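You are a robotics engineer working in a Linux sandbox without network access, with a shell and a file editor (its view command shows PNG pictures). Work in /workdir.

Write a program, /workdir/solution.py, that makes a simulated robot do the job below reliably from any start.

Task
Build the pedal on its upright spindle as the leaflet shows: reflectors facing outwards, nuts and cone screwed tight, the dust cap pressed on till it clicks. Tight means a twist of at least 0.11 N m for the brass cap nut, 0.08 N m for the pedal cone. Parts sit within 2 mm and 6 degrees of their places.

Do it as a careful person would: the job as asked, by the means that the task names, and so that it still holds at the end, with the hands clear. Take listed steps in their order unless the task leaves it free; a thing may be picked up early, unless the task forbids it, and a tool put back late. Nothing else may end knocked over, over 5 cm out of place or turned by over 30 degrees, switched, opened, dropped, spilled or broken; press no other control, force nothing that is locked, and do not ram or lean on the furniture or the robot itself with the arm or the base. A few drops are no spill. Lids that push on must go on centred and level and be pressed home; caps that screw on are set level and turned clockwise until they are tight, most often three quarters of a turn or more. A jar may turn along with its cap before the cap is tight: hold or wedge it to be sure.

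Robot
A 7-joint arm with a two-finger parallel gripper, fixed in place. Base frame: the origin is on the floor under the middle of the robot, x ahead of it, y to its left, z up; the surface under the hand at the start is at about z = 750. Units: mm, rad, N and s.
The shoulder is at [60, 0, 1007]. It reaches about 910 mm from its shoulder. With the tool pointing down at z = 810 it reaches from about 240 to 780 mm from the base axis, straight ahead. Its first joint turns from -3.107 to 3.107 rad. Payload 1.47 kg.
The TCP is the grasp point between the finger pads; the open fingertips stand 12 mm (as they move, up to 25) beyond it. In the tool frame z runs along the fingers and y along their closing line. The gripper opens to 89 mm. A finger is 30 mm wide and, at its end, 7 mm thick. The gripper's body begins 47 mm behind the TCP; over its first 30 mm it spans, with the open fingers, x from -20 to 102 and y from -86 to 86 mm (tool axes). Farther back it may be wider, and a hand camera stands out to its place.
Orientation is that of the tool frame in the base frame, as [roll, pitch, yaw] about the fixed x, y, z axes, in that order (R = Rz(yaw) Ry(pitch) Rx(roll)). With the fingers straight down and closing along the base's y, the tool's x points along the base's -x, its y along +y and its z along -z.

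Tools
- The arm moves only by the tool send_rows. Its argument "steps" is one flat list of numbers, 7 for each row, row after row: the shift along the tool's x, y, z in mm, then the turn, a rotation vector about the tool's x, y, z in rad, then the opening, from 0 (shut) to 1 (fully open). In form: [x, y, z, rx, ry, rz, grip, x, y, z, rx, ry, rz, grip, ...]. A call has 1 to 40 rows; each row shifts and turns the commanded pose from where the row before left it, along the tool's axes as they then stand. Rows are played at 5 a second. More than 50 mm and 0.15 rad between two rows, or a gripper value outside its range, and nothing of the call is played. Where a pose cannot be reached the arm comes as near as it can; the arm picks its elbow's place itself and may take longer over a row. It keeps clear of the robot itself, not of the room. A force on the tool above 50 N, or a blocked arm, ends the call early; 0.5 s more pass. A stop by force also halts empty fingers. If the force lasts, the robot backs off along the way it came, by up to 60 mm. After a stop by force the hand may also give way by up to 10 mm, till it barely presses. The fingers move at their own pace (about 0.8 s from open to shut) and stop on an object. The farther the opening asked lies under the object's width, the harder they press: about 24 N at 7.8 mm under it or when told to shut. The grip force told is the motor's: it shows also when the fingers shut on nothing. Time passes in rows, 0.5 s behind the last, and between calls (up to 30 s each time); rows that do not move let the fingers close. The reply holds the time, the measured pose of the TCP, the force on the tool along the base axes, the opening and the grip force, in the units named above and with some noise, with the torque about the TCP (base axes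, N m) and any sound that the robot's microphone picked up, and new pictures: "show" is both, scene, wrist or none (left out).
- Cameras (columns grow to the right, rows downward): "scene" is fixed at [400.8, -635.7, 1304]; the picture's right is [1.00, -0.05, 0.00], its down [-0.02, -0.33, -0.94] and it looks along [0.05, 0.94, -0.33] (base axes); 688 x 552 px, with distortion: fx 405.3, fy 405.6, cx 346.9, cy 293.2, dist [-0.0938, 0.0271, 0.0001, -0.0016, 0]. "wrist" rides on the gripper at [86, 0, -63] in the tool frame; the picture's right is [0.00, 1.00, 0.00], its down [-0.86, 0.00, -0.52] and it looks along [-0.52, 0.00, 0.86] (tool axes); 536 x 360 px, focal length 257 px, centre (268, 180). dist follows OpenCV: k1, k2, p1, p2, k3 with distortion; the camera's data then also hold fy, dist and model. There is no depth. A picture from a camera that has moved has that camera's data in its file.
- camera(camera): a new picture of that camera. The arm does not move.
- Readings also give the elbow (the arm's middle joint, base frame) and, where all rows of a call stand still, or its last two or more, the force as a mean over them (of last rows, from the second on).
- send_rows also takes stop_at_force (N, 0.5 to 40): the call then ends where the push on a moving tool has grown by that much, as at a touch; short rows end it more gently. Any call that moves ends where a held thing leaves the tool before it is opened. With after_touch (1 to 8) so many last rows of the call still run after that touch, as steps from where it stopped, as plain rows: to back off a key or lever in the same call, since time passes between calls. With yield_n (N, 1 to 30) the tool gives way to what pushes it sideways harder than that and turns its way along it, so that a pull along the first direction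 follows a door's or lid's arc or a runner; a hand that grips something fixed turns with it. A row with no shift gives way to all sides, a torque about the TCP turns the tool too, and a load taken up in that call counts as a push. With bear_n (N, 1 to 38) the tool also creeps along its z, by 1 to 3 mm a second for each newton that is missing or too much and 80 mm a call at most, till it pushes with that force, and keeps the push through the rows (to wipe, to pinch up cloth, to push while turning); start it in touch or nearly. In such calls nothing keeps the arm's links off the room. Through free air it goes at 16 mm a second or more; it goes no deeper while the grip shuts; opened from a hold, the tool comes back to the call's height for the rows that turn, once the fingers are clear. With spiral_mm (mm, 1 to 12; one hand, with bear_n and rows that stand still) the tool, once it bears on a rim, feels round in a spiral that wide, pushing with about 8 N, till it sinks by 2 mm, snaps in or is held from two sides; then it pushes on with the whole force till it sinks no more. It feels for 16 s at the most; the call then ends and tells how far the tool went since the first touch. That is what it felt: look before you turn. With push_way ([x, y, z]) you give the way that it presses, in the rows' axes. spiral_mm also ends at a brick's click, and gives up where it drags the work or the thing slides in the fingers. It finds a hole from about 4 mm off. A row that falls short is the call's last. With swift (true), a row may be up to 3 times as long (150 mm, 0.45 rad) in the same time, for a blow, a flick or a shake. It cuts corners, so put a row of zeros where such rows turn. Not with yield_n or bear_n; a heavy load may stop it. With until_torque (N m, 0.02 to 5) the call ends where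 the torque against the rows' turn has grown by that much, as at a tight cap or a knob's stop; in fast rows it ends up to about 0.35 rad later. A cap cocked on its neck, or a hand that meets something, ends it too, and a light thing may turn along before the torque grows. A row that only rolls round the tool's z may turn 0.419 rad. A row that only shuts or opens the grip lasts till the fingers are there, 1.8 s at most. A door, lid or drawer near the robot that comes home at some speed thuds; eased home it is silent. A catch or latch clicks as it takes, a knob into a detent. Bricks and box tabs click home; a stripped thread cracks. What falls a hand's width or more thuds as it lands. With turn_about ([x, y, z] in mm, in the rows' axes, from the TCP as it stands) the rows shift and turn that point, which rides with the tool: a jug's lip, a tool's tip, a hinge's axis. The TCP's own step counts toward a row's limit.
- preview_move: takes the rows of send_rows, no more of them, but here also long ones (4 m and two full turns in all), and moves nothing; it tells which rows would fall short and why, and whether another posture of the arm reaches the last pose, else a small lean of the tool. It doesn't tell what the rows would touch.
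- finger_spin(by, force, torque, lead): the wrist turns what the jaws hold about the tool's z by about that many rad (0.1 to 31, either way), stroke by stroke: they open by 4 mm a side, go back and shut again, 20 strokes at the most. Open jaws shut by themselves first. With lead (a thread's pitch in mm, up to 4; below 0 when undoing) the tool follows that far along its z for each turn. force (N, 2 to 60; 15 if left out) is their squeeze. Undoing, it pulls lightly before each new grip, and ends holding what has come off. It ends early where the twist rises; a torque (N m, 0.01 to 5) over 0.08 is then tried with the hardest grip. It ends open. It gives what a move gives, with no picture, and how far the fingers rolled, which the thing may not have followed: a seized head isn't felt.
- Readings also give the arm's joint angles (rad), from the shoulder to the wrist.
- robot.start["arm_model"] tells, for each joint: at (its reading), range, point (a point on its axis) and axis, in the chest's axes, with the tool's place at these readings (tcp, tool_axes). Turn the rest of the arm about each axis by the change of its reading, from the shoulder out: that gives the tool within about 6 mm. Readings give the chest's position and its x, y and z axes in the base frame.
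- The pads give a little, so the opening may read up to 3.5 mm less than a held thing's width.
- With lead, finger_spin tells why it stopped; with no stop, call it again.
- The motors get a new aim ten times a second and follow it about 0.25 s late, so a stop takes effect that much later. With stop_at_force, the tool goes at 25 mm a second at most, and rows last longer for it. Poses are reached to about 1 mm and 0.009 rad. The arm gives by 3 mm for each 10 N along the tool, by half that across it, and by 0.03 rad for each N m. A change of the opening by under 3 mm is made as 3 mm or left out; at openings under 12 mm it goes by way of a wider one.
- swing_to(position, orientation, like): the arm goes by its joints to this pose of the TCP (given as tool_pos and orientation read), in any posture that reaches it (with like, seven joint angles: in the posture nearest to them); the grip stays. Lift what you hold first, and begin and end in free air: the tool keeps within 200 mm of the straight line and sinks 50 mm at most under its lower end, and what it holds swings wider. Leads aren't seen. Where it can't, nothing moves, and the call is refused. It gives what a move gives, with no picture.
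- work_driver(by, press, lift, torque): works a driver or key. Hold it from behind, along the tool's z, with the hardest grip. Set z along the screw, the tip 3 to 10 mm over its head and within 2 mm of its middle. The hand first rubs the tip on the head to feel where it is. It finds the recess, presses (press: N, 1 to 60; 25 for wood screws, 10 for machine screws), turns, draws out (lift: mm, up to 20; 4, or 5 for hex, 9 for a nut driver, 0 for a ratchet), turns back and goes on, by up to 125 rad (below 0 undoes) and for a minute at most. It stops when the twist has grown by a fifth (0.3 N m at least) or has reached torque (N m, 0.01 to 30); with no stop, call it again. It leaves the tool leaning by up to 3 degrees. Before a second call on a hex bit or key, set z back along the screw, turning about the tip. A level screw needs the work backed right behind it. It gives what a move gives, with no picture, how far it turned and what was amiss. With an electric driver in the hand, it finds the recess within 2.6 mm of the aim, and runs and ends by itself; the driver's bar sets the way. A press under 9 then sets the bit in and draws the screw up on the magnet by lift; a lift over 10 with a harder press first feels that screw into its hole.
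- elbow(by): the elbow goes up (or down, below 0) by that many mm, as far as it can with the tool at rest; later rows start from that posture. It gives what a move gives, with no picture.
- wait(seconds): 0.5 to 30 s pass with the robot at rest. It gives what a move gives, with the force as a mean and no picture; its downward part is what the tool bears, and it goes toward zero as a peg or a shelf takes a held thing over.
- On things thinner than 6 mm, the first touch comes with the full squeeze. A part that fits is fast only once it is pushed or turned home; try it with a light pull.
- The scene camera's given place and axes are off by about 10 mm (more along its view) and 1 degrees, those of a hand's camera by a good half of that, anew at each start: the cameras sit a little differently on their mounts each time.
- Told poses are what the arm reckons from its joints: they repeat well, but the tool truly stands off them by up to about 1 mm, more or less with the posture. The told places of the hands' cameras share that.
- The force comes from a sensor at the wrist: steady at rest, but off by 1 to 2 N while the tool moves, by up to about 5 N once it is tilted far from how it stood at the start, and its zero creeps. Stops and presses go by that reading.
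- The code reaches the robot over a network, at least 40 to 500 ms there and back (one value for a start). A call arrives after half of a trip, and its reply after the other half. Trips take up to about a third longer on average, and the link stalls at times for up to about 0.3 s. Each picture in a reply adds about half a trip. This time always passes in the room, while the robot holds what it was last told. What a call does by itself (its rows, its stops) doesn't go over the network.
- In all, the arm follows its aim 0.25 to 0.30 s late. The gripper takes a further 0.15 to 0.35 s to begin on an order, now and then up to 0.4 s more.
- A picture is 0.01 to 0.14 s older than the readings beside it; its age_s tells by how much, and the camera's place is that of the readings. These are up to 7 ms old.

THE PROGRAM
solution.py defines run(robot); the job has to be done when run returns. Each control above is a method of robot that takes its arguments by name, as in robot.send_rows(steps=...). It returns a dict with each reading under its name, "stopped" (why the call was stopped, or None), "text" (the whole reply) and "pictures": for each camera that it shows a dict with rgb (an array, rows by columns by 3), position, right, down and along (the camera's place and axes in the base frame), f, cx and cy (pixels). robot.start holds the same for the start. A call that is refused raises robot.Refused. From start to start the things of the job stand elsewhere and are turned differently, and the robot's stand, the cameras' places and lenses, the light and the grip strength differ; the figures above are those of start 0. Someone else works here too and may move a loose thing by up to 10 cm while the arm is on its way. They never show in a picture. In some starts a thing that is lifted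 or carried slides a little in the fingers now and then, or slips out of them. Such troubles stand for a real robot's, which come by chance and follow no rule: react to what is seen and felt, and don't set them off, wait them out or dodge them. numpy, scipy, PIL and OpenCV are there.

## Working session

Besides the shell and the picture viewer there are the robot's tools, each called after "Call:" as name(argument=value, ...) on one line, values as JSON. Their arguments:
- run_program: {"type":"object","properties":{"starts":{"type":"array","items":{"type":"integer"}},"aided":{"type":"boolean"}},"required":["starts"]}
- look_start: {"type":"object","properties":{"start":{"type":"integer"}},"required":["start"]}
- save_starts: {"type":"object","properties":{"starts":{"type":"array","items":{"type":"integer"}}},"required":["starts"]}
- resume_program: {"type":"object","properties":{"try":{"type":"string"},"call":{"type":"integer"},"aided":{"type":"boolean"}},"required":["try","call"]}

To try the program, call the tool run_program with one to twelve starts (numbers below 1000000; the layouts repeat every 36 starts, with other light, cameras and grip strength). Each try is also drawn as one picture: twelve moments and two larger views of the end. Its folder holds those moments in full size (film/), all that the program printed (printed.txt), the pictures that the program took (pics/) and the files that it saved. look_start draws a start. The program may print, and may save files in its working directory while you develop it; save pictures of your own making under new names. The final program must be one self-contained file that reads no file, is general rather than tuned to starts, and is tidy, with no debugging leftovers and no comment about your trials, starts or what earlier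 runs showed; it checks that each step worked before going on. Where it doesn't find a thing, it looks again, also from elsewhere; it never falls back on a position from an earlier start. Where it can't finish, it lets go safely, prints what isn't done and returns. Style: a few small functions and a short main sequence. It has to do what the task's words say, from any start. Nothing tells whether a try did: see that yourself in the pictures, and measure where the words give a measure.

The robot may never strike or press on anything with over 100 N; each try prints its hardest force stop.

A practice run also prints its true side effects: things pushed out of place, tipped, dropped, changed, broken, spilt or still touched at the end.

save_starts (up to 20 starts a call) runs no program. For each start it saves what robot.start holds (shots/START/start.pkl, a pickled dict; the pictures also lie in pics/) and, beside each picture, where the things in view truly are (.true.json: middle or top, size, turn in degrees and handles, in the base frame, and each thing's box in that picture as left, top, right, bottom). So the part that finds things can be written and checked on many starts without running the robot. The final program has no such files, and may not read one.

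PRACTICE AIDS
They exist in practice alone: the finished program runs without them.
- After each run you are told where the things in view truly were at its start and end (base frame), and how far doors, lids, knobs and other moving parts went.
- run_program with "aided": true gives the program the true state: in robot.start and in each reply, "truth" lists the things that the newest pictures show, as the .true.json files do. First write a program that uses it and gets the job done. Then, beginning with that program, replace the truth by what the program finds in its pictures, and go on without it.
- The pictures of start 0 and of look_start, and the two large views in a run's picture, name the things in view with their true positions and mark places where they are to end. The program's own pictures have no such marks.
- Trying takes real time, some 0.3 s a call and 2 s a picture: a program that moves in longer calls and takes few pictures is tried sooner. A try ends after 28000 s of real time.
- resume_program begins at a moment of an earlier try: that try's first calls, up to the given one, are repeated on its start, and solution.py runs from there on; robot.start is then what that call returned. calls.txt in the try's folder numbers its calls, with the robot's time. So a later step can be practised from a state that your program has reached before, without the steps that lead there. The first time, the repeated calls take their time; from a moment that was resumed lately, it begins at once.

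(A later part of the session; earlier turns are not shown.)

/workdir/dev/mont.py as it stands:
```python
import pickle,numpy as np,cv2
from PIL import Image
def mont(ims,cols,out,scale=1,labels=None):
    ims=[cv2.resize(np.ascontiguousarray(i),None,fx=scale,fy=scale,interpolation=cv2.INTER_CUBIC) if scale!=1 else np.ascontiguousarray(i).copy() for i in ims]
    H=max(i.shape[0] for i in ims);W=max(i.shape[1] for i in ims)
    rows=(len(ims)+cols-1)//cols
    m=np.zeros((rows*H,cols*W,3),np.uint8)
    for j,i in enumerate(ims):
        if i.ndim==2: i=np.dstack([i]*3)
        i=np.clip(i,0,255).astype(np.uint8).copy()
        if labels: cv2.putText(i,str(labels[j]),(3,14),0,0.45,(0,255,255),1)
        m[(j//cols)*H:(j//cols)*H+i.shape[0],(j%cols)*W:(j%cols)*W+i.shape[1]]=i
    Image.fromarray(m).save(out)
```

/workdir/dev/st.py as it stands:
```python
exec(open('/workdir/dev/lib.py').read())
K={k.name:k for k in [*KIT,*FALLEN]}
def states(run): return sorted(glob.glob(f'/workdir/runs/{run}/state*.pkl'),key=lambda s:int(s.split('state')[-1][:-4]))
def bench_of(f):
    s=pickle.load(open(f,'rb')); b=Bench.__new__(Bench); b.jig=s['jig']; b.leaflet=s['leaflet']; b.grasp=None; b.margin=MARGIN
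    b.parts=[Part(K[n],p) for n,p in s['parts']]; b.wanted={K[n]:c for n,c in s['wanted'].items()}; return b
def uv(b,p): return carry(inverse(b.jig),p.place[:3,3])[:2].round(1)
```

```bash
cd /workdir && cat src/h_fit.py; cat dev/trace.py; cat dev/exp_stress.py
```

```text
# ---------------------------------------------------------------- building the pedal

@dataclass
class Step:
    """A step of the leaflet. The pedal's frame has its x along the pedal.

    The part goes on at x, turned by one of the yaws, till its foot is at the height rest.
    It ends at the height home, by its own weight, screwed to a torque, or pressed.
    """
    name: str
    kind: Kind
    x: float
    yaws: tuple
    rest: float
    home: float
    torque: float = 0.0


SLIDE_TURNS = (0, -0.05, 0.05, -0.1, 0.1)
STEPS = [
    Step("lower ball cage", CAGE, 0, EITHER_WAY, 68, 33.5),
    Step("frame", FRAME, 0, EITHER_WAY, 36, 36),
    Step("barrel", BARREL, 0, EITHER_WAY, 48.7, 48.7),
    Step("first rubber block", BLOCK, ROD_AT, (0,), 40, 40),
    Step("second rubber block", BLOCK, -ROD_AT, (np.pi,), 40, 40),
    Step("end plate", PLATE, 0, EITHER_WAY, 106, 106),
    Step("first cap nut", NUT, ROD_AT, (np.pi,), 115, 109.8, torque=0.11),
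    Step("second cap nut", NUT, -ROD_AT, (0,), 115, 109.8, torque=0.11),
    Step("upper ball cage", CAGE, 0, EITHER_WAY, 117.3, 114.8),
    Step("cone", CONE, 0, (-np.pi / 2,), 127, 123, torque=0.08),
    Step("dust cap", CAP, 0, EITHER_WAY, 111.2, 110)]

# The material that a fitted part shows, on a ring of this radius and height.
SIGNS = {CAGE: ("brass", 7.5, 6.5), FRAME: ("steel", 9, 12), BARREL: ("steel", 4, 30),
         BLOCK: ("dark", 8, 66), PLATE: ("steel", 11, 12), NUT: ("brass", 4, 12),
         CONE: ("dark", 7, 10), CAP: ("steel", 8, 31)}


def seat_of(bench, step, height, yaw=None):
    return bench.jig @ pose(yaw=np.pi / 2) @ pose(step.x, 0, height, step.yaws[0] if yaw is None else yaw)


def bring(bench, seat):
    """Carries the held part over its seat, and looks at how it sits in the fingers by then."""
    bench.travel(raised(seat @ inverse(bench.grasp.hold), BENCH + HOVER - seat[2, 3]))
    if not measure_hold(bench.arm.look(), bench.grasp, 0, 2, SLIDE_TURNS):
        raise Misfit("the part slid far in the fingers")


def insert(arm, grasp, seat):
    """Lowers the held part to its seat, feeling round for the hole where it meets a rim."""
    rest = seat[2, 3] - BENCH
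    heights = np.r_[np.arange(136, max(rest, 112), -1.5), np.arange(110, rest + 4, -10),
                    np.arange(min(rest + 4, max(rest, 112)), rest - 3.1, -1.5)]
    top, deepest, count = SPINDLE_TOP + 3, None, 0
    arm.go(raised(seat, top - rest) @ inverse(grasp.hold))
    for attempt in range(45):
        aside = 0.4 * np.sqrt(count) * pose(yaw=2.4 * count)[:2, 0]
        arm.lower(pose(*aside, top - rest) @ seat @ inverse(grasp.hold),
                  top - heights[heights < top - 0.5], 5)
        touch = arm.tool
        if attempt % 6 == 0 and (touch @ grasp.hold)[2, 3] > seat[2, 3] + 1.8:
            measure_hold(arm.look(raised(touch, 1)), grasp, 0, 2, SLIDE_TURNS)
        *off, short = (touch @ grasp.hold - seat)[:3, 3]
        NOTE("poke", count, np.r_[off, short])
        if short < 1.8:
            return
        if deepest and short < deepest - 1.5:
            seat, count = pose(*off) @ seat, -1
        deepest, count, top = min(deepest or short, short), count + 1, rest + short + 2.5
        if count > 30:
            break
    arm.go(raised(arm.aim, HOVER - top))
    raise Misfit("the part did not go on")


def turn(arm, start, axis, by, sink=0.0, **options):
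    """Turns the tool clockwise about an upright axis, from a pose on."""
    shares = np.linspace(0, 1, int(by / 0.38) + 2)[1:]
    return arm.play([raised(spun(start, axis, -by * share), -sink * share) for share in shares],
                    swift=True, **options)


def take_anew(arm, start, axis, width):
    """Opens the fingers a little, turns them back to a pose, and closes them."""
    back = twist_of(start) - twist_of(arm.aim)
    poses = [spun(start, axis, -back * share) for share in np.linspace(1, 0, int(abs(back) / 0.38) + 2)]
    arm.play([arm.aim, *poses[1:], start, start], [width + 5] * (len(poses) + 1) + [width - 10],
             swift=True)


def tighten(arm, axis, reach, idle, torque):
    """Turns on in small steps while the thread resists. Returns the highest torque."""
    peak = 0.0
    for count in range(int(reach / 0.07)):
        turn(arm, arm.aim, axis, 0.07)
        lever = (arm.tool[:3, 3] - axis) / 1000
        peak = max(peak, arm.reply["ft_torque"][2] - idle[3] + np.cross(lever, arm.force - idle[:3])[2])
        if peak > torque or (count > 6 and peak < 0.04):
            break
    return peak


def screw(bench, step, grasp, idle):
    """Screws the held part down, stroke by stroke, till it is tight."""
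    arm = bench.arm
    width, stroke = grasp.handle.width, 2.1 if step.x else 2.8
    axis = (arm.tool @ grasp.hold)[:3, 3]
    twist = twist_of(arm.tool)
    first = np.clip(twist + stroke / 2, stroke - 2.6, 2.6)
    start = spun(tool_pose(arm.tool[:3, 3], heading(arm.tool)), axis, first - twist)
    start[2, 3] = bench.jig[2, 3] + step.home + grasp.handle.z + 0.5 + tip_of(width)
    turn(arm, arm.aim, axis, twist - first + stroke, 1.2, until_torque=0.1)
    peaks = []
    for _ in range(40):
        take_anew(arm, start, axis, width)
        if turn(arm, start, axis, stroke, 0.3, until_torque=0.07) or max(peaks[-1:], default=0) > 0.08:
            take_anew(arm, start, axis, width)
            peaks.append(tighten(arm, axis, stroke, idle, 1.4 * step.torque))
            NOTE("tighten", _, peaks[-1])
            if peaks[-1] > 1.4 * step.torque or (len(peaks) > 3 and peaks[-1] > 1.15 * step.torque):
                return
        else:
            give = np.r_[(arm.force - idle[:3])[:2] / 15, 0]
            axis, start = axis + give, pose(*give) @ start
            NOTE("stroke", _, arm.force - idle[:3], quiet=True)
    raise Trouble("it did not become tight")


def press(bench, step, clicks):
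    """Presses on the cap's top with the shut fingers, harder and harder till it clicks."""
    arm = bench.arm
    arm.grip(0)
    top = seat_of(bench, step, step.rest + 32 + tip_of(0))[:3, 3]
    goal = tool_pose(top, heading(arm.tool))
    arm.go(raised(goal, 6))
    idle = arm.force[2]
    arm.lower(raised(goal, 6), np.arange(1, 11), 4)
    for _ in range(20):
        NOTE("press", (arm.tool - goal)[:3, 3], arm.force, arm.clicks - clicks)
        if arm.clicks > clicks or arm.force[2] - idle > 44 or arm.play([raised(arm.aim, -1.5)]):
            break
    arm.go(raised(goal, 25))
    if arm.clicks == clicks:
        raise Trouble("the cap did not click")


def seated(bench, step, height):
    """Whether views from both ends of the pedal show the part's edges and material in its place."""
    seat, edges = seat_of(bench, step, height), step.kind.edges
    yaws = sorted(heading(seat) + np.array(EITHER_WAY),
                  key=lambda yaw: abs(wrap(yaw - heading(bench.arm.tool))))
    bench.arm.width = 50.0
    above = *seat[:2, 3], BENCH + max(HOVER + 28, height + 75)
    views = [bench.look(tool_pose(above, yaw)) for yaw in yaws]
    top = min(height + edges[edges[:, 5] != UPRIGHT, 2].max(), SPINDLE_TOP)
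    material, radius, z = SIGNS[step.kind]
    sign = carry(seat, rim(radius, z)[None, :, :3])
    likeness = max(view.shows(material, sign).mean() for view in views)
    for view in views:
        view.hide(carry(raised(bench.jig, top), column(5.5, SPINDLE_TOP - top)))
    _, share = fit(views, edges, lambda values, _: seat @ pose(*values), np.zeros(4),
                   [0.3, 0.3, 0, 0.01], 0, (2, 1.5))
    NOTE("seated", step.name, share, likeness, share * likeness)
    return share * likeness > 0.16


def seat_part(bench, step, grasp):
    """Puts the held part on its seat. One that slips and lands there is gripped again."""
    arm, release = bench.arm, inverse(grasp.hold)
    seat = min((seat_of(bench, step, step.rest, yaw) for yaw in step.yaws),
               key=lambda seat: abs(twist_of(seat @ release)))
    try:
        bring(bench, seat)
        insert(arm, grasp, seat)
    except Lost:
        let_go(bench, grasp.opening)
        if not seated(bench, step, step.rest if step.torque else step.home):
            raise
        if step.torque:
            arm.width = grasp.opening
            bench.travel(raised(seat @ release, 40))
            arm.go(seat @ release)
            arm.hold(grasp.handle.width)
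    bench.grasp = None


def put_on(bench, step):
    """Does one step of the leaflet, and checks it."""
    arm = bench.arm
    fetch(bench, step.kind)
    grasp, clicks, idle = bench.grasp, arm.clicks, np.r_[arm.force, arm.reply["ft_torque"][2]]
    seat_part(bench, step, grasp)
    if step.torque:
        screw(bench, step, grasp, idle)
    let_go(bench, grasp.handle.width + 6)
    if step.kind is CAP:
        press(bench, step, clicks)
    if not seated(bench, step, step.home):
        raise Lost(f"the {step.name} is not in its place")
    bench.wanted[step.kind] -= 1


def persist(bench, action, *arguments):
    """Does something, and tries again where a part went astray or sat badly in the fingers."""
    lost = False
    for _ in range(10):
        try:
            if lost:
                let_go(bench)
                bench.survey(bench.sweep(next(bench.askew)))
                lost = False
            if bench.grasp:
                set_down(bench)
            return action(bench, *arguments)
        except Misfit as trouble:
            print(f"Taking the part anew: {trouble}.")
        except Lost as trouble:
            print(f"Looking again: {trouble}.")
            lost = True
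    raise Trouble("too many attempts failed")


def withdraw(bench):
    """Sets down what the hand still holds, opens it and takes it clear of the work."""
    if bench.grasp:
        set_down(bench)
    let_go(bench)
    bench.arm.go(within_reach(raised(bench.arm.aim, 60)))


def run(robot):
    bench, to_do = None, list(STEPS)
    try:
        bench = Bench(Arm(robot))
        for step in STEPS:
            MARK(bench, step)
            if step.kind is FRAME:
                persist(bench, clear_round_fixture)
            persist(bench, put_on, step)
            to_do.remove(step)
        print("The pedal is built.")
    except (Trouble, robot.Refused) as trouble:
        print(f"Stopped: {trouble}. Not done: {', '.join(step.name for step in to_do)}.")
    if bench:
        with suppress(Trouble, robot.Refused):
            withdraw(bench)


import pickle,sys,time,traceback
np.set_printoptions(precision=2,suppress=True,linewidth=170)
class _L:
    f=open('log.pkl','wb')
    def append(s,x): pickle.dump([x],s.f); s.f.flush()
T0=time.time(); LOG=_L(); TAG=['find']; TR=open('trace.txt','w'); N=[0]; JIG=[np.eye(4)]; BB=[None]
K={k.name:k for k in [*KIT,*FALLEN]}
KNOWN=('clock','tool_pos','orientation','contact_force','ft_torque','opening','gripper_force','joint angles','elbow:','chest','joints allow','mean force')
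def NOTE(*a,quiet=False): print(f'#{N[0]}',*[round(float(x),3) if isinstance(x,(float,np.floating)) else x for x in a],file=TR,flush=True)
def say(*a): print(f'#{N[0]}',*a); NOTE(*a)
_print=print
class Tracer:
    def __init__(s,robot): s._r=robot; s.start=robot.start; s.Refused=robot.Refused
    def __getattr__(s,name):
        def call(**k):
            try: r=getattr(s._r,name)(**k)
            except s.Refused as e: N[0]+=1; NOTE('REFUSED',name,e); raise
            N[0]+=1
            T=inverse(JIG[0])@pose(*r['tool_pos'],*r['orientation'][::-1])
            o={a:b for a,b in k.items() if a not in('steps','position','orientation','like')}
            extra=' | '.join(l[:70] for l in r['text'].split('\n') if l and not l.startswith(KNOWN))
            who='<'.join(f.name for f in traceback.extract_stack()[::-1] if f.name not in('call','play','move','go','<listcomp>'))
            who='<'.join(who.split('<')[:3])
            print(N[0],who,len(k.get('steps',[]))//7,o or '',f"t{r['clock']} r{time.time()-T0:.0f}",T[:3,3].round(1),f'y{heading(T):.2f}','F',(JIG[0][:3,:3].T@r['contact_force']).round(1),'Tz',r['ft_torque'][2],'w',r['opening'],r['gripper_force'],*(['lean %.2f'%lean_of(T),np.array(r['joint angles'])] if T[2,2]>-0.85 else []),extra,file=TR,flush=True)
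            if r.get('pictures'): LOG.append((TAG[0]+':'+who,dict(r,n=N[0])))
            return r
        return call
def state(b,**more):
    s=dict(jig=b.jig,leaflet=b.leaflet,mount=b.arm.mount,camera=b.arm.camera,parts=[(p.kind.name,p.place) for p in b.parts],wanted={k.name:n for k,n in b.wanted.items()},width=b.arm.width,aim=b.arm.aim,**more)
    pickle.dump(s,open(f'state{N[0]}.pkl','wb')); NOTE('state saved')
def MARK(b,step):
    if BB[0] is None: BB[0]=b; JIG[0]=b.jig; LOG.append(('jig',(b.jig,b.arm.mount,b.arm.camera))); NOTE('jig',b.jig[:3,3],heading(b.jig),b.arm.mount,[(p.kind.name,carry(inverse(b.jig),p.place[:3,3])[:2].round().tolist()) for p in b.parts])
    TAG[0]=step.name; NOTE('=====',step.name); state(b,step=STEPS.index(step))
def first_views(s):
    import os
    f=globals().get('FIRST')
    if not f or not os.path.exists(f): return []
    rs=[]; h=open(f,'rb')
    while len(rs)<12 and h.peek(1): rs+=[r for t,r in pickle.load(h) if t.startswith('find') and ('sweep' in t or 'overview' in t)]
    rs=rs[:12]
    return [View(r,s['camera'],s['mount']) for r in rs]
def restore(robot,blob,n):
    import base64
    s=pickle.loads(base64.b64decode(blob)); N[0]=n
    b=Bench.__new__(Bench); b.arm=Arm.__new__(Arm); b.arm.robot=robot; b.arm.held=0.0; b.arm.clicks=0; b.arm.note(robot.start); b.arm.camera=s['camera']; b.arm.mount=s['mount']; b.arm.width=s['width']; b.arm.aim=s['aim']; b.jig=JIG[0]=s['jig']; b.leaflet=s['leaflet']; b.grasp=None; b.margin=MARGIN; b.askew=cycle((.6,-.6,0)); b.remedies=cycle((shift,drag)); b.first_views=first_views(s)
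    b.parts=[Part(K[n],p) for n,p in s['parts'] if n in K]; b.wanted={K[n]:c for n,c in s['wanted'].items()}
    LOG.append(('jig',(b.jig,b.arm.mount,b.arm.camera))); BB[0]=b
    return b,s
def dump():
    import resource; NOTE('peak MB',resource.getrusage(0).ru_maxrss//1024)
def print(*a,**k):
    if 'file' in k: _print(*a,**k)
    else: _print(f'[{N[0]}]',*a); _print(f'#{N[0]} >>>',*a,file=TR,flush=True)
_run=run
def run(robot):
    try: _run(Tracer(robot))
    finally: dump()

def dump_near(b,kind,rng):
    arm=b.arm; g=b.grasp
    for _ in range(3000):
        if kind is FRAME: p=pose(rng.uniform(-30,130),rng.choice([-1,1])*rng.uniform(20,70),rng.uniform(30,70),rng.uniform(0,6.28))@pose(pitch=rng.uniform(-.3,.3),roll=rng.uniform(-.6,.6))
        else: p=pose(rng.uniform(-30,135),rng.uniform(-55,55),rng.uniform(12,70),rng.uniform(0,6.28))@pose(pitch=rng.uniform(-.3,.3),roll=rng.uniform(-.3,.3))
        pl=b.jig@p; tool=pl@inverse(g.hold); pts=b.obstacles()
        d=norm(carry(pl,kind.solid)[::5,None]-pts[norm(pts-pl[:3,3],axis=1)<130][None,::2],axis=2).min()
        if 5<d<(12 if kind is FRAME else 25) and room_for(b,tool,g.opening,pts)>6: break
    else: return
    b.travel(within_reach(raised(tool,150-p[2,3])))
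    arm.move(tool,stop_at_force=4)
    let_go(b,g.opening)
    raise Lost("PRACTICE DROP "+kind.name)
_seat=seat_part; PLAN=[]
def seat_part(b,step,grasp):
    if not PLAN:
        rng=np.random.default_rng(int(abs(b.jig[0,3])*1000)%99991); PLAN.extend([rng,{1,*rng.permutation([2,3,4,5,10])[:1].tolist(),*rng.permutation([6,7,8,9])[:2].tolist()}])
    if STEPS.index(step) in PLAN[1]:
        PLAN[1].remove(STEPS.index(step)); dump_near(b,step.kind,PLAN[0])
    _seat(b,step,grasp)
```

```bash
cd /workdir && for s in 207 211 230; do echo == $s; grep -n -i -B6 -A4 "blocked" runs/051_start$s/trace.txt | cut -c1-260 | tail -16; done
```

```text
== 207
650-585 look<look<sweep 2 {'show': 'wrist'} t1451.2 r1691 [178.6 325.4 337.8] y0.60 F [-0.4 -0.6  0.6] Tz 0.02 w 6.0 0.0 
651-586 travel<look<close_views 20  t1483.0 r1736 [-176.8  597.2  174.5] y-3.06 F [-0.1 -0.8  0.6] Tz 0.01 w 6.0 0.0 
652-587 straighten<travel<look 0  t1484.7 r1737 [-176.2  597.3  175. ] y-3.06 F [-0.2 -0.5  0.4] Tz 0.01 w 6.0 0.0 
653-588 look<look<close_views 2 {'show': 'wrist'} t1485.7 r1738 [-176.4  597.2  174.6] y-3.07 F [-0.3 -0.7  0.2] Tz 0.0 w 6.0 0.1 
654-589 travel<look<close_views 15  t1489.5 r1741 [-177.2  597.5  174.5] y1.11 F [-0.6 -0.5  0.6] Tz 0.01 w 6.0 0.1 
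655-590 look<look<close_views 2 {'show': 'wrist'} t1490.6 r1743 [-177.1  597.5  174.6] y1.12 F [-0.5 -0.5  0.6] Tz 0.0 w 6.0 0.0 
656:591 travel<look<close_views 15  t1492.7 r1745 [-176.5  597.6  175.2] y0.31 F [-0.1 -0.6  0.5] Tz 0.0 w 6.0 0.1 stops so far: 1 | stopped in row 8: the arm was blocked (arm near the robot's body); the
657:#591 >>> Stopped: the arm was stopped: stopped in row 8: the arm was blocked (arm near the robot's body); the commanded pose is now the measured one. Not done: frame, barrel, first rubber block, second rubber block, end plate, first cap nut, second cap nut
658-592 grip<let_go<withdraw 3  t1493.9 r1745 [-176.6  597.6  175.2] y0.31 F [-0.  -0.4  0.6] Tz 0.0 w 6.0 0.1 stops so far: 1
659-593 let_go<withdraw<run 1  t1494.8 r1746 [-176.6  597.3  178.3] y0.31 F [-0.3 -0.7  0.2] Tz 0.0 w 6.0 0.2 stops so far: 1
660-594 withdraw<run<run 2  t1496.0 r1747 [-176.8  597.9  238.1] y0.31 F [-0.3 -0.7  0.8] Tz 0.0 w 6.0 0.1 stops so far: 1
661-#594 peak MB 293
== 211
221-187 look<look<sweep 2 {'show': 'wrist'} t533.2 r700 [ 14.1 361.6 267. ] y0.60 F [-0.2 -0.4  0.3] Tz 0.04 w 80.9 0.0 
222-188 travel<look<sweep 4  t535.2 r701 [123.3 288.6 325.1] y0.60 F [-0.1  0.3 -0.3] Tz 0.02 w 80.9 0.2 
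223-189 look<look<sweep 2 {'show': 'wrist'} t536.6 r703 [123.7 288.  325.8] y0.60 F [-0.1 -0.5  0.1] Tz 0.06 w 80.9 0.1 
224-190 travel<look<close_views 21  t570.2 r788 [-184.2  596.2  174.7] y-3.09 F [ 0.2 -0.5  0.7] Tz 0.03 w 80.9 0.1 
225-191 straighten<travel<look 0  t571.9 r790 [-184.4  595.8  174.2] y-3.09 F [-0.5 -0.6  0.3] Tz 0.02 w 80.9 0.1 
226-192 look<look<close_views 2 {'show': 'wrist'} t573.3 r792 [-184.2  595.7  175.5] y-3.09 F [-0.1 -0.3  0.3] Tz 0.02 w 80.9 0.1 
227:193 travel<look<close_views 15  t576.6 r794 [-183.4  595.7  176.1] y1.93 F [-0.1 -0.3  0.1] Tz 0.03 w 80.9 0.1 stops so far: 1 | stopped in row 11: the arm was blocked (arm near the robot's body); th
228:#193 >>> Stopped: the arm was stopped: stopped in row 11: the arm was blocked (arm near the robot's body); the commanded pose is now the measured one. Not done: frame, barrel, first rubber block, second rubber block, end plate, first cap nut, second cap nu
229-194 grip<let_go<withdraw 3  t578.2 r795 [-183.5  595.7  175.9] y1.93 F [-0.1 -0.3  0.3] Tz 0.02 w 80.9 0.0 stops so far: 1
230-195 let_go<withdraw<run 1  t579.4 r796 [-183.5  595.8  178.1] y1.93 F [-0.1 -0.5  0.2] Tz 0.01 w 80.9 0.0 stops so far: 1
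231-196 withdraw<run<run 2  t580.9 r798 [-190.5  582.6  237.8] y1.93 F [ 0.1 -0.7  0.9] Tz 0.03 w 80.9 0.0 stops so far: 1
232-#196 peak MB 261
== 230
491-432 look<look<sweep 2 {'show': 'wrist'} t1052.1 r1378 [178.8 325.6 338. ] y0.60 F [-0.2  0.6  0.1] Tz -0.05 w 80.7 0.0 
492-433 travel<look<close_views 20  t1084.0 r1430 [-185.6  597.1  174.4] y-3.05 F [0.6 0.5 0.3] Tz -0.02 w 80.7 0.1 
493-434 straighten<travel<look 0  t1085.3 r1432 [-185.7  597.4  175. ] y-3.05 F [-0.5  1.1 -0.4] Tz -0.02 w 80.7 0.0 
494-435 look<look<close_views 2 {'show': 'wrist'} t1086.3 r1433 [-185.9  597.1  174.5] y-3.05 F [-0.1  0.7  0.1] Tz -0.02 w 80.7 0.1 
495-436 travel<look<close_views 15  t1090.0 r1435 [-186.6  597.   174.1] y1.13 F [-0.4  0.4  0.4] Tz -0.03 w 80.7 0.0 
496-437 look<look<close_views 2 {'show': 'wrist'} t1091.0 r1437 [-186.6  597.1  174.3] y1.14 F [-0.4  0.7  0.3] Tz -0.03 w 80.7 0.1 
497:438 travel<look<close_views 15  t1092.6 r1438 [-186.3  597.3  175.3] y0.62 F [-0.4  0.9  0.2] Tz -0.02 w 80.7 0.0 stops so far: 1 | stopped in row 6: the arm was blocked (arm near the robot's body); the
498:#438 >>> Stopped: the arm was stopped: stopped in row 6: the arm was blocked (arm near the robot's body); the commanded pose is now the measured one. Not done: frame, barrel, first rubber block, second rubber block, end plate, first cap nut, second cap nut
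499-439 grip<let_go<withdraw 3  t1093.8 r1440 [-186.2  597.3  175.3] y0.62 F [-0.2  0.6  0.4] Tz -0.02 w 80.7 0.0 stops so far: 1
500-440 let_go<withdraw<run 1  t1094.6 r1440 [-186.4  597.3  178.1] y0.62 F [-0.4  0.8  0.1] Tz -0.02 w 80.7 0.2 stops so far: 1
501-441 withdraw<run<run 2  t1095.6 r1441 [-186.1  596.6  237. ] y0.62 F [-0.3  0.6 -0.3] Tz -0.02 w 80.7 0.1 stops so far: 1
502-#441 peak MB 292
```

```bash
cd /workdir && grep -E "^#" runs/051_start214/trace.txt | grep -v -E "sighted|stroke|state saved" | cut -c1-200 | tail -90
```

```text
#200 inspect [-194.4    7.6    0. ] None
#209 inspect [141.6 613.6   0. ] None
#216 inspect [-198.4  303.6    0. ] None
#223 inspect [-198.4  159.6    0. ] None
#230 inspect [ 40. -80.   0.] None
#259 lump 1845 [ 25.42 -48.76  30.19] [84.85 90.15 60.  ]
#266 inspect [ 10.7  -61.91   0.  ] None
#269 take stray part [ 10.7  -61.91   0.  ] lean 0.0 14.0 False
#279 >>> Looking again: the part slipped out of the fingers.
#305 inspect [-78.4 315.6   0. ] ('lying frame', array([-77.21, 317.45,   0.  ]), np.float64(1.835729951885508))
#307 take lying frame [-77.21 317.45   0.  ] lean 0.0 14.0 False
#316 set down [ 0.04 -0.08  0.1 ]
#325 inspect [-80. 370.   0.] ('lying frame', array([-80.08, 369.96,   0.  ]), np.float64(1.5756293274962692))
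#329 take lying frame [-80.08 369.96   0.  ] lean 0.95 14.0 False
#332 >>> Looking again: the fingers did not close on the part.
#359 inspect [-82.4 369.6   0. ] ('lying frame', array([-80.1 , 369.86,   0.  ]), np.float64(1.5746449172339747))
#363 take lying frame [-80.1  369.86   0.  ] lean 0.95 14.0 False
#366 >>> Looking again: the fingers did not close on the part.
#391 inspect [-82.4 367.6   0. ] ('lying frame', array([-80.19, 369.99,   0.  ]), np.float64(1.5757417045356596))
#395 take lying frame [-80.19 369.99   0.  ] lean 0.95 14.0 False
#398 >>> Looking again: the fingers did not close on the part.
#427 inspect [-84.4 367.6   0. ] ('lying frame', array([-79.97, 369.85,   0.  ]), np.float64(1.5739544155437313))
#430 take lying frame [-79.97 369.85   0.  ] lean 0.95 14.0 False
#441 set down [ 0.28 -0.28  0.34]
#451 inspect [-80. 370.   0.] ('frame', array([-81.03, 366.87,   0.  ]), np.float64(0.5254890438070974))
#453 take frame [-81.03 366.87   0.  ] lean 0.0 14.0 True
#463 poke 0 [-0.06  0.26  0.09]
#470 seated frame 0.696 0.87 0.606
#470 ===== barrel
#472 take barrel [-147.89  -48.35    0.  ] lean 0.0 14 True
#482 poke 0 [-0.47  0.42  0.2 ]
#489 seated barrel 0.604 0.899 0.543
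#489 ===== first rubber block
#492 take rubber block [-60.24 230.22   0.  ] lean 0.0 14.0 True
#502 poke 0 [ 0.49  0.7  -0.18]
#508 seated first rubber block 0.35 0.862 0.302
#508 ===== second rubber block
#510 take rubber block [ 42.15 309.76   0.  ] lean 0.0 14.0 True
#521 >>> Looking again: PRACTICE DROP rubber block.
#547 inspect [ 70.76 104.76   0.  ] ('lying rubber block', array([ 70.87, 104.4 ,   0.  ]), np.float64(0.1200389571980716))
#549 take lying rubber block [ 70.87 104.4    0.  ] lean -0.6 14.0 False
#558 set down [ 0.89 -0.52 -0.29]
#569 inspect [-20. 230.   0.] ('rubber block', array([-19.6 , 229.18,   0.  ]), np.float64(-0.5226029158356706))
#571 take rubber block [-19.6  229.18   0.  ] lean 0.0 14.0 True
#581 poke 0 [-0.07  0.72 -0.23]
#587 seated second rubber block 0.517 0.862 0.445
#587 ===== end plate
#590 take end plate [ -22.56 -233.12    0.  ] lean 0.0 14.0 True
#600 poke 0 [-0.03  0.33  0.32]
#607 seated end plate 0.414 0.883 0.365
#607 ===== first cap nut
#609 take cap nut [-67.18 113.81   0.  ] lean 0.0 14.0 True
#621 >>> Looking again: PRACTICE DROP cap nut.
#649 inspect [149. -37.   0.] ('inverted cap nut', array([151.25, -33.87,   0.  ]), np.float64(0.0))
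#652 take cap nut [ -65.01 -159.06    0.  ] lean 0.0 14.0 True
#662 poke 0 [ 0.18  0.63 -0.25]
#707 tighten 17 0.164
#714 seated first cap nut 0.556 1.0 0.556
#714 ===== second cap nut
#714 drag inverted cap nut [-0.87 -0.5   0.  ] -2.616 [-10.     0.    37.26]
#733 inspect [121.84 -50.93   0.  ] ('inverted cap nut', array([119.79, -52.17,   0.  ]), np.float64(0.0))
#737 take inverted cap nut [119.79 -52.17   0.  ] lean -0.6 14.0 False
#741 >>> Looking again: the part slipped out of the fingers.
#770 inspect [139. -55.   0.] ('lying cap nut', array([139.78, -54.78,   0.  ]), np.float64(0.3339460195781505))
#773 take lying cap nut [139.78 -54.78   0.  ] lean 0.12 8 False
#782 set down [ 0.49 -0.39  0.2 ]
#791 inspect [-20. 170.   0.] ('lying cap nut', array([-19.75, 169.01,   0.  ]), np.float64(-0.5818437933786635))
#794 take lying cap nut [-19.75 169.01   0.  ] lean -0.6 14.0 False
#803 set down [ 0.35 -0.73 -0.68]
#813 inspect [-20. 170.   0.] ('cap nut', array([-17.84, 165.24,   0.  ]), np.float64(0.0))
#815 take cap nut [-17.84 165.24   0.  ] lean 0.0 14.0 True
#826 poke 0 [ 0.81  0.17 -0.03]
#869 tighten 17 0.188
#875 seated second cap nut 0.625 1.0 0.625
#875 ===== upper ball cage
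#877 take ball cage [   0.15 -333.53    0.  ] lean 0.0 14.0 True
#887 poke 0 [ 0.08  0.02 -1.65]
#893 seated upper ball cage 0.716 0.778 0.557
#893 ===== cone
#895 take cone [-156.64 -168.9     0.  ] lean 0.0 14 True
#906 >>> Looking again: PRACTICE DROP cone.
#932 inspect [ 75. -43.   0.] ('cone', array([ 74.64, -43.43,   0.  ]), np.float64(0.0))
#935 take cone [ 74.64 -43.43   0.  ] lean -0.12 14 True
#945 set down [0.21 0.26 0.1 ]
#954 inspect [-20. 170.   0.] ('cone', array([-19.44, 169.95,   0.  ]), np.float64(0.0))
#956 take cone [-19.44 169.95   0.  ] lean 0.0 14 True
#967 poke 0 [0.67 0.54 5.93]
#968 poke 1 [ 0.14  0.14 -0.67]
#1049 >>> Stopped: it did not become tight. Not done: cone, dust cap.
#1052 peak MB 292
```

```bash
cd /workdir && sed -n '/^#956 take cone/,$p' runs/051_start214/trace.txt | cut -c1-220 | head -60; sed -n '/^#956 take cone/,$p' runs/051_start214/trace.txt | cut -c1-220 | tail -14; ls runs/051_start214; cat dev/ins.py; cat dev/lib.py | head -60
```

```text
#956 take cone [-19.44 169.95   0.  ] lean 0.0 14 True
957 take<fetch<put_on 3 {'stop_at_force': 5} t2309.1 r3008 [-20.  170.   31.4] y0.27 F [-0.6  0.2  0.9] Tz 0.01 w 32.8 0.1 
958 look<take<fetch 2 {'show': 'wrist'} t2310.1 r3009 [-19.7 170.   28.3] y0.27 F [-0.8  0.5  0.9] Tz 0.01 w 32.8 0.0 
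#958 sighted cone [ 0.16 -0.29  0.    0.  ] 0.538
959 grip<hold<take 3  t2312.1 r3011 [-19.7 170.   28.5] y0.27 F [-0.7  0.3  0.9] Tz 0.01 w 18.8 21.7 
960 look<take<fetch 2 {'show': 'wrist'} t2313.3 r3013 [-19.7 170.   28.5] y0.27 F [-0.7  0.3  1. ] Tz 0.01 w 18.8 20.7 
#960 sighted cone [-0.14 -0.35  0.    0.  ] 0.5
961 take<fetch<put_on 3  t2314.6 r3014 [-19.6 169.9 119. ] y0.27 F [-0.6  0.1  0.6] Tz 0.01 w 18.8 20.4 
962 take<fetch<put_on 2  t2315.7 r3015 [-19.7 169.9 179.1] y0.27 F [-0.7  0.4  0.6] Tz 0.0 w 18.8 21.2 
963 travel<bring<seat_part 5  t2317.4 r3017 [  0.8   0.4 178.2] y0.01 F [-0.4  0.1  0.6] Tz 0.01 w 18.8 21.3 
964 look<bring<seat_part 2 {'show': 'wrist'} t2318.4 r3018 [  0.8   0.5 178.3] y0.01 F [-0.7  0.3  0.5] Tz 0.01 w 18.8 20.5 
#964 sighted cone [ 0.    0.   -0.26  0.  ] 0.533
965 insert<seat_part<seat_part 1  t2319.4 r3019 [  0.7   0.4 164.7] y0.01 F [-0.8  0.4  0.7] Tz 0.02 w 18.8 21.2 
966 lower<insert<seat_part 10 {'stop_at_force': 5} t2321.6 r3022 [  0.9   0.4 160.8] y0.01 F [-0.6  0.2  0.6] Tz 0.01 w 18.8 21.1 stopped in row 8: the force on the tool changed by as much as was aske
967 look<insert<seat_part 2 {'show': 'wrist'} t2322.7 r3023 [  1.2   0.4 161.9] y0.01 F [-0.6  0.2  0.6] Tz 0.01 w 18.8 21.3 
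#967 sighted cone [0.   0.   0.89 0.  ] 0.4
#967 poke 0 [0.67 0.54 5.93]
968 lower<insert<seat_part 10 {'stop_at_force': 5} t2325.4 r3026 [  0.2   0.5 154.2] y0.01 F [-2.1 -0.   4.3] Tz 0.02 w 18.8 20.9 
#968 poke 1 [ 0.14  0.14 -0.67]
969 turn<screw<put_on 4 {'swift': True, 'until_torque': 0.1} t2327.0 r3029 [  0.8   0.2 150.7] y-1.39 F [-4.5 -0.2  2.7] Tz 0.02 w 18.8 20.8 
970 take_anew<screw<put_on 11 {'swift': True} t2330.7 r3037 [  0.1   0.2 151.6] y1.41 F [-0.9  0.1  0.6] Tz 0.01 w 18.8 20.6 
971 turn<screw<put_on 8 {'swift': True, 'until_torque': 0.07} t2333.0 r3047 [  0.7   0.4 151.5] y-1.39 F [-2.2  0.3  0.8] Tz 0.01 w 18.8 20.5 
#971 stroke 0 [-1.  -1.1  0.2]
972 take_anew<screw<put_on 11 {'swift': True} t2336.8 r3056 [ -0.    0.7 152.3] y1.41 F [-0.7  0.3  0.7] Tz 0.02 w 18.0 24.3 
973 turn<screw<put_on 8 {'swift': True, 'until_torque': 0.07} t2339.1 r3065 [  0.6  -0.1 152.5] y-1.39 F [-2.3 -1.3  1.3] Tz 0.01 w 18.0 24.3 
#973 stroke 1 [ 0.1 -2.3  0.7]
974 take_anew<screw<put_on 11 {'swift': True} t2342.5 r3070 [ -0.2   0.4 152.4] y1.41 F [-0.7 -0.6  0.7] Tz 0.01 w 18.8 23.1 
975 turn<screw<put_on 8 {'swift': True, 'until_torque': 0.07} t2344.8 r3077 [  0.4   0.5 152.3] y-1.39 F [-1.9  0.2  0.8] Tz 0.02 w 18.8 23.1 
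#975 stroke 2 [-0.7 -1.   0.2]
976 take_anew<screw<put_on 11 {'swift': True} t2348.4 r3083 [ -0.6  -0.1 152.5] y1.41 F [-0.8  0.4  1.1] Tz 0.02 w 18.0 24.6 
977 turn<screw<put_on 8 {'swift': True, 'until_torque': 0.07} t2351.1 r3097 [  0.6   0.4 152.4] y-1.39 F [-2.6 -1.1  1.3] Tz 0.02 w 18.0 24.3 
#977 stroke 3 [-0.3 -2.4  0.7]
978 take_anew<screw<put_on 11 {'swift': True} t2354.8 r3102 [ -0.5   0.7 152.2] y1.42 F [-0.8  0.2  0.7] Tz 0.01 w 18.8 23.4 
979 turn<screw<put_on 8 {'swift': True, 'until_torque': 0.07} t2357.1 r3110 [  0.6   0.2 152. ] y-1.39 F [-0.8 -0.1  0.6] Tz 0.02 w 18.8 23.4 
#979 stroke 4 [ 0.3 -0.4  0. ]
980 take_anew<screw<put_on 11 {'swift': True} t2360.7 r3116 [ -0.3   0.4 152.4] y1.42 F [0.1 0.4 0.6] Tz 0.02 w 18.8 20.1 
981 turn<screw<put_on 8 {'swift': True, 'until_torque': 0.07} t2363.0 r3123 [  0.5  -0.2 152.1] y-1.39 F [-0.7 -0.7  1.1] Tz 0.01 w 18.8 21.0 
#981 stroke 5 [ 0.8 -0.8  0.5]
982 take_anew<screw<put_on 11 {'swift': True} t2366.7 r3132 [ -0.5   0.7 152.6] y1.41 F [-0.1 -0.1  1. ] Tz 0.02 w 18.4 20.7 
983 turn<screw<put_on 8 {'swift': True, 'until_torque': 0.07} t2368.9 r3144 [  0.3   0.2 152.3] y-1.38 F [-0.7 -0.3  1. ] Tz 0.01 w 18.4 20.4 
#983 stroke 6 [ 0.5 -0.5  0.4]
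984 take_anew<screw<put_on 11 {'swift': True} t2372.6 r3151 [ -0.2   0.8 152.4] y1.42 F [0.1 0.3 0.8] Tz 0.01 w 18.8 23.3 
985 turn<screw<put_on 8 {'swift': True, 'until_torque': 0.07} t2374.8 r3160 [  0.1  -0.1 152.4] y-1.38 F [-1.1 -1.2  1.4] Tz 0.01 w 18.8 22.8 
#985 stroke 7 [ 0.9 -1.4  0.8]
986 take_anew<screw<put_on 11 {'swift': True} t2378.3 r3165 [ -0.5   0.4 152.5] y1.42 F [ 1.1 -0.6  1. ] Tz 0.01 w 18.4 20.3 
987 turn<screw<put_on 8 {'swift': True, 'until_torque': 0.07} t2381.4 r3180 [  0.5  -0.1 152.2] y-1.38 F [-0.6  0.2  0.9] Tz 0.01 w 18.4 19.9 
#987 stroke 8 [ 0.2 -0.1  0.3]
988 take_anew<screw<put_on 11 {'swift': True} t2385.4 r3186 [ -0.4  -0.3 152.2] y1.42 F [0.4 0.1 0.7] Tz 0.01 w 18.8 22.6 
989 turn<screw<put_on 8 {'swift': True, 'until_torque': 0.07} t2387.7 r3194 [ -0.5   0.7 152. ] y-1.38 F [-0.4  0.2  0.9] Tz 0.01 w 18.8 22.9 
#989 stroke 9 [0.4 0.1 0.3]
990 take_anew<screw<put_on 11 {'swift': True} t2391.6 r3201 [ -0.6   0.1 152.2] y1.42 F [ 1.1 -0.8  0.6] Tz 0.01 w 18.4 20.5 
991 turn<screw<put_on 8 {'swift': True, 'until_torque': 0.07} t2393.8 r3210 [  0.3   0.  152.1] y-1.38 F [-0.6  0.3  0.8] Tz 0.02 w 18.4 19.9 
#991 stroke 10 [0.2 0.  0.2]
992 take_anew<screw<put_on 11 {'swift': True} t2397.5 r3217 [ -0.3   0.1 152.2] y1.42 F [-0.8  0.3  0.7] Tz 0.01 w 18.8 22.7 
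993 turn<screw<put_on 8 {'swift': True, 'until_torque': 0.07} t2399.8 r3226 [  0.1   0.1 152.1] y-1.38 F [-0.7  0.1  0.7] Tz 0.01 w 18.8 22.5 
#993 stroke 11 [ 0.2 -0.2  0.1]
994 take_anew<screw<put_on 11 {'swift': True} t2403.4 r3232 [ -0.4   0.3 152.3] y1.42 F [-0.2 -0.1  0.7] Tz 0.01 w 18.8 19.9 
995 turn<screw<put_on 8 {'swift': True, 'until_torque': 0.07} t2405.7 r3240 [  0.4   0.5 152.2] y-1.38 F [-0.6  0.1  1. ] Tz 0.01 w 18.8 20.2 
#995 stroke 12 [ 0.3 -0.1  0.4]
996 take_anew<screw<put_on 11 {'swift': True} t2409.1 r3246 [ -0.7  -0.3 152.4] y1.42 F [-0.4  0.1  1.1] Tz 0.01 w 18.4 20.6 
1044 take_anew<screw<put_on 11 {'swift': True} t2555.9 r3659 [ -0.7  -0.4 152.2] y1.44 F [ 0.5 -0.1  1. ] Tz 0.0 w 18.0 24.5 
1045 turn<screw<put_on 8 {'swift': True, 'until_torque': 0.07} t2558.2 r3670 [ -0.1   0.  152. ] y-1.36 F [-0.6  0.4  0.9] Tz 0.0 w 18.0 24.2 
#1045 stroke 37 [0.1 0.1 0.3]
1046 take_anew<screw<put_on 11 {'swift': True} t2561.9 r3681 [ -0.5   0.1 152.4] y1.44 F [0.6 0.8 2. ] Tz 0.01 w 18.8 23.7 
1047 turn<screw<put_on 8 {'swift': True, 'until_torque': 0.07} t2564.1 r3695 [ -0.2   0.1 152.3] y-1.36 F [-0.4  0.3  1.1] Tz 0.0 w 18.8 23.6 
#1047 stroke 38 [0.3 0.1 0.5]
1048 take_anew<screw<put_on 11 {'swift': True} t2567.6 r3705 [ -0.5  -0.4 152.5] y1.44 F [ 0.4 -0.2  2.1] Tz 0.01 w 18.0 24.3 
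1049 turn<screw<put_on 8 {'swift': True, 'until_torque': 0.07} t2570.6 r3728 [ -0.    0.2 152.5] y-1.37 F [-1.6  1.1  4.5] Tz 0.03 w 18.0 24.1 
#1049 stroke 39 [-1.1 -0.1  3.9]
#1049 >>> Stopped: it did not become tight. Not done: cone, dust cap.
1050 grip<let_go<withdraw 3  t2572.7 r3737 [ -0.2   0.2 152.5] y-1.37 F [-0.6  0.1  0.9] Tz 0.01 w 24.4 0.2 
1051 let_go<withdraw<run 1  t2573.6 r3738 [  0.2  -0.1 177.6] y-1.36 F [-0.8  0.2  0.7] Tz 0.0 w 24.4 0.1 
1052 withdraw<run<run 2  t2574.7 r3739 [  0.2   0.3 237.6] y-1.36 F [-0.5  0.2  0.5] Tz 0.01 w 24.4 0.2 
#1052 peak MB 292
calls.txt
film
film.png
log.pkl
pics
printed.txt
solution.py
state115.pkl
state134.pkl
state470.pkl
state489.pkl
state508.pkl
state587.pkl
state607.pkl
state714.pkl
state875.pkl
state893.pkl
trace.txt
exec(open('/workdir/dev/st.py').read())
from PIL import Image
_C={}
def inspection(run,n):
    if run not in _C: _C[run]=(load(f'/workdir/runs/{run}/log.pkl'),CAM[0])
    (L,jig,m,T),CAM[0]=_C[run]
    rs=[r for t,r in L if t!='jig' and r['n']<=n][-3:]
    l=[l for l in open(f'/workdir/runs/{run}/trace.txt') if l.startswith(f'#{n} inspect')][0]
    at=jig@pose(*np.array(re.search(r'\[(.*?)\]',l)[1].split(),float)); at=pose(*at[:3,3])
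    b=bench_of([f for f in states(run) if int(f.split('state')[-1][:-4])<=max(n,130)][-1])
    V=[b.masked(mk(r,m)) for r in rs]
    tr=[x for r in rs for x in r.get('truth',[]) if norm(at[:2,3]-x['centre'][:2])<25]
    return b,V,at,tr[:1]
def crop(v,at,h=30,size=160):
    q=v.project(carry(at,[0,0,10])); x0=int(np.clip(q[0]-h,0,536-2*h)); y0=int(np.clip(q[1]-h,0,360-2*h))
    im=np.clip(255*(v.rgb[y0:y0+2*h,x0:x0+2*h]/255)**0.8,0,255).astype(np.uint8)
    return cv2.resize(im,(size,size),interpolation=cv2.INTER_CUBIC)
def sheet(ims,n):
    while len(ims)%n: ims.append(ims[0]*0)
    Image.fromarray(np.vstack([np.hstack(ims[i:i+n]) for i in range(0,len(ims),n)])).save('/workdir/pics/a.png')
import sys,pickle,json,time,glob
sys.path.insert(0,'/workdir/dev')
exec(''.join(open(f).read() for f in sorted(glob.glob('/workdir/src/[a-y]_*.py'))))
from mont import mont
from scipy.optimize import least_squares
np.set_printoptions(precision=3,suppress=True,linewidth=170)
View.rgb=property(lambda s: np.exp(s.tone)-25)
def readlog(f):
    L=[]; h=open(f,'rb')
    while h.peek(1): L+=pickle.load(h)
    return L
def draw(view,shape,place,k=4,pad=12,gamma=0.7,box=None):
    px,n,sh=outline(view,shape,place)
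    ok=(px[:,0]>0)&(px[:,0]<536)&(px[:,1]>0)&(px[:,1]<360)
    if box is None:
        if not ok.any(): return np.zeros((10,10,3),np.uint8)
        lo=np.maximum(px[ok].min(0)-pad,0).astype(int); hi=np.minimum(px[ok].max(0)+pad,[536,360]).astype(int)
    else: lo=np.array(box[:2]);hi=np.array(box[2:])
    im=np.clip(255*(view.rgb[lo[1]:hi[1],lo[0]:hi[0]]/255)**gamma,0,255).astype(np.uint8)
    im=cv2.resize(im,None,fx=k,fy=k,interpolation=cv2.INTER_CUBIC)
    for p,s in zip(px,sh):
        q=((p-lo+0.5)*k-0.5)*16
        if s: cv2.circle(im,(int(q[0]),int(q[1])),14,(0,255,0),-1,cv2.LINE_AA,4)
    return im
Rt=np.array([[0,1,0],[-0.8558,0,-0.5174],[-0.5174,0,0.8558]])
def from_ba(x):
    e=Rotation.from_rotvec(x[3:6]).as_euler('xyz'); return np.r_[Rt@x[:3],e[::-1],x[6]]
def fitdims(views,make,d0,place,x0,sp,dsp,reaches=(4,2.5,1.5,1.5,1.2)):
    d0=np.array(d0,float);x=np.r_[x0,d0];n=len(x0); s0=x.copy(); sp=np.r_[sp,dsp]
    for reach in reaches:
        marks=[snap(v,make(x[n:]),place(x[:n],v),reach) for v in views]; w=np.concatenate([m[2] for m in marks])
        def f(y): return np.r_[w*np.concatenate([((outline(v,make(y[n:]),place(y[:n],v))[0]-m[0])*m[1]).sum(1) for v,m in zip(views,marks)]),0.3*(y-s0)/sp]
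        o=least_squares(f,x,loss='cauchy',f_scale=0.25*reach,x_scale=sp,max_nfev=12); x=o.x
    e=o.fun[:len(w)][w>0.5]
    return x[:n],x[n:],np.median(abs(e)),np.mean(abs(e)<0.7)
def line(a,b,z,n,shade=0,sort=0):
    al=np.subtract(b,a); out=al[1]/norm(al),-al[0]/norm(al)
    return np.array([[*p,z,*out,sort,shade] for p in np.linspace(a,b,n)])
def circ(r,z,n,shade=0,at=(0,0),sort=0):
    t=np.linspace(0,2*np.pi,n,endpoint=False)
    return np.array([[at[0]+r*c,at[1]+r*s,z,c,s,sort,shade] for c,s in zip(np.cos(t),np.sin(t))])
NAMES={'pedal ball cage':CAGE,'pedal frame':FRAME,'pedal barrel':BARREL,'rubber pedal block':BLOCK,'pedal end plate':PLATE,'brass cap nut':NUT,'pedal cone':CONE,'pedal dust cap':CAP}
NOM=pose(86, 0, -63, np.pi / 2, 0, -0.5437); CAM=[None]
def mk(r,m):
    v=View(r,camera_of(r) if CAM[0] is None else CAM[0],m[:6]); half=r['opening']/2; tip=tip_of(2*half)
    for side in (-1, 1):
        v.hide(carry(v.tool, [(x, side * y, z) for x in (-16, 16) for y, z in ((half + 1, tip + 1), (half + 9, tip + 1), (half + 1, -45), (half + 20, -45))]))
    return v
def load(f):
    L=readlog(f); j=[r for t,r in L if t=='jig'][0]; jig,m=j[:2]; CAM[0]=j[2] if len(j)>2 else None
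    T={(x['name'],*x['centre'][:2],x['yaw']) for t,r in L if t!='jig' for x in r.get('truth',[]) if x['name'] in NAMES or 'leaflet' in x['name']}
    return L,jig,m,T
def NOTE(*a,**k): pass
```

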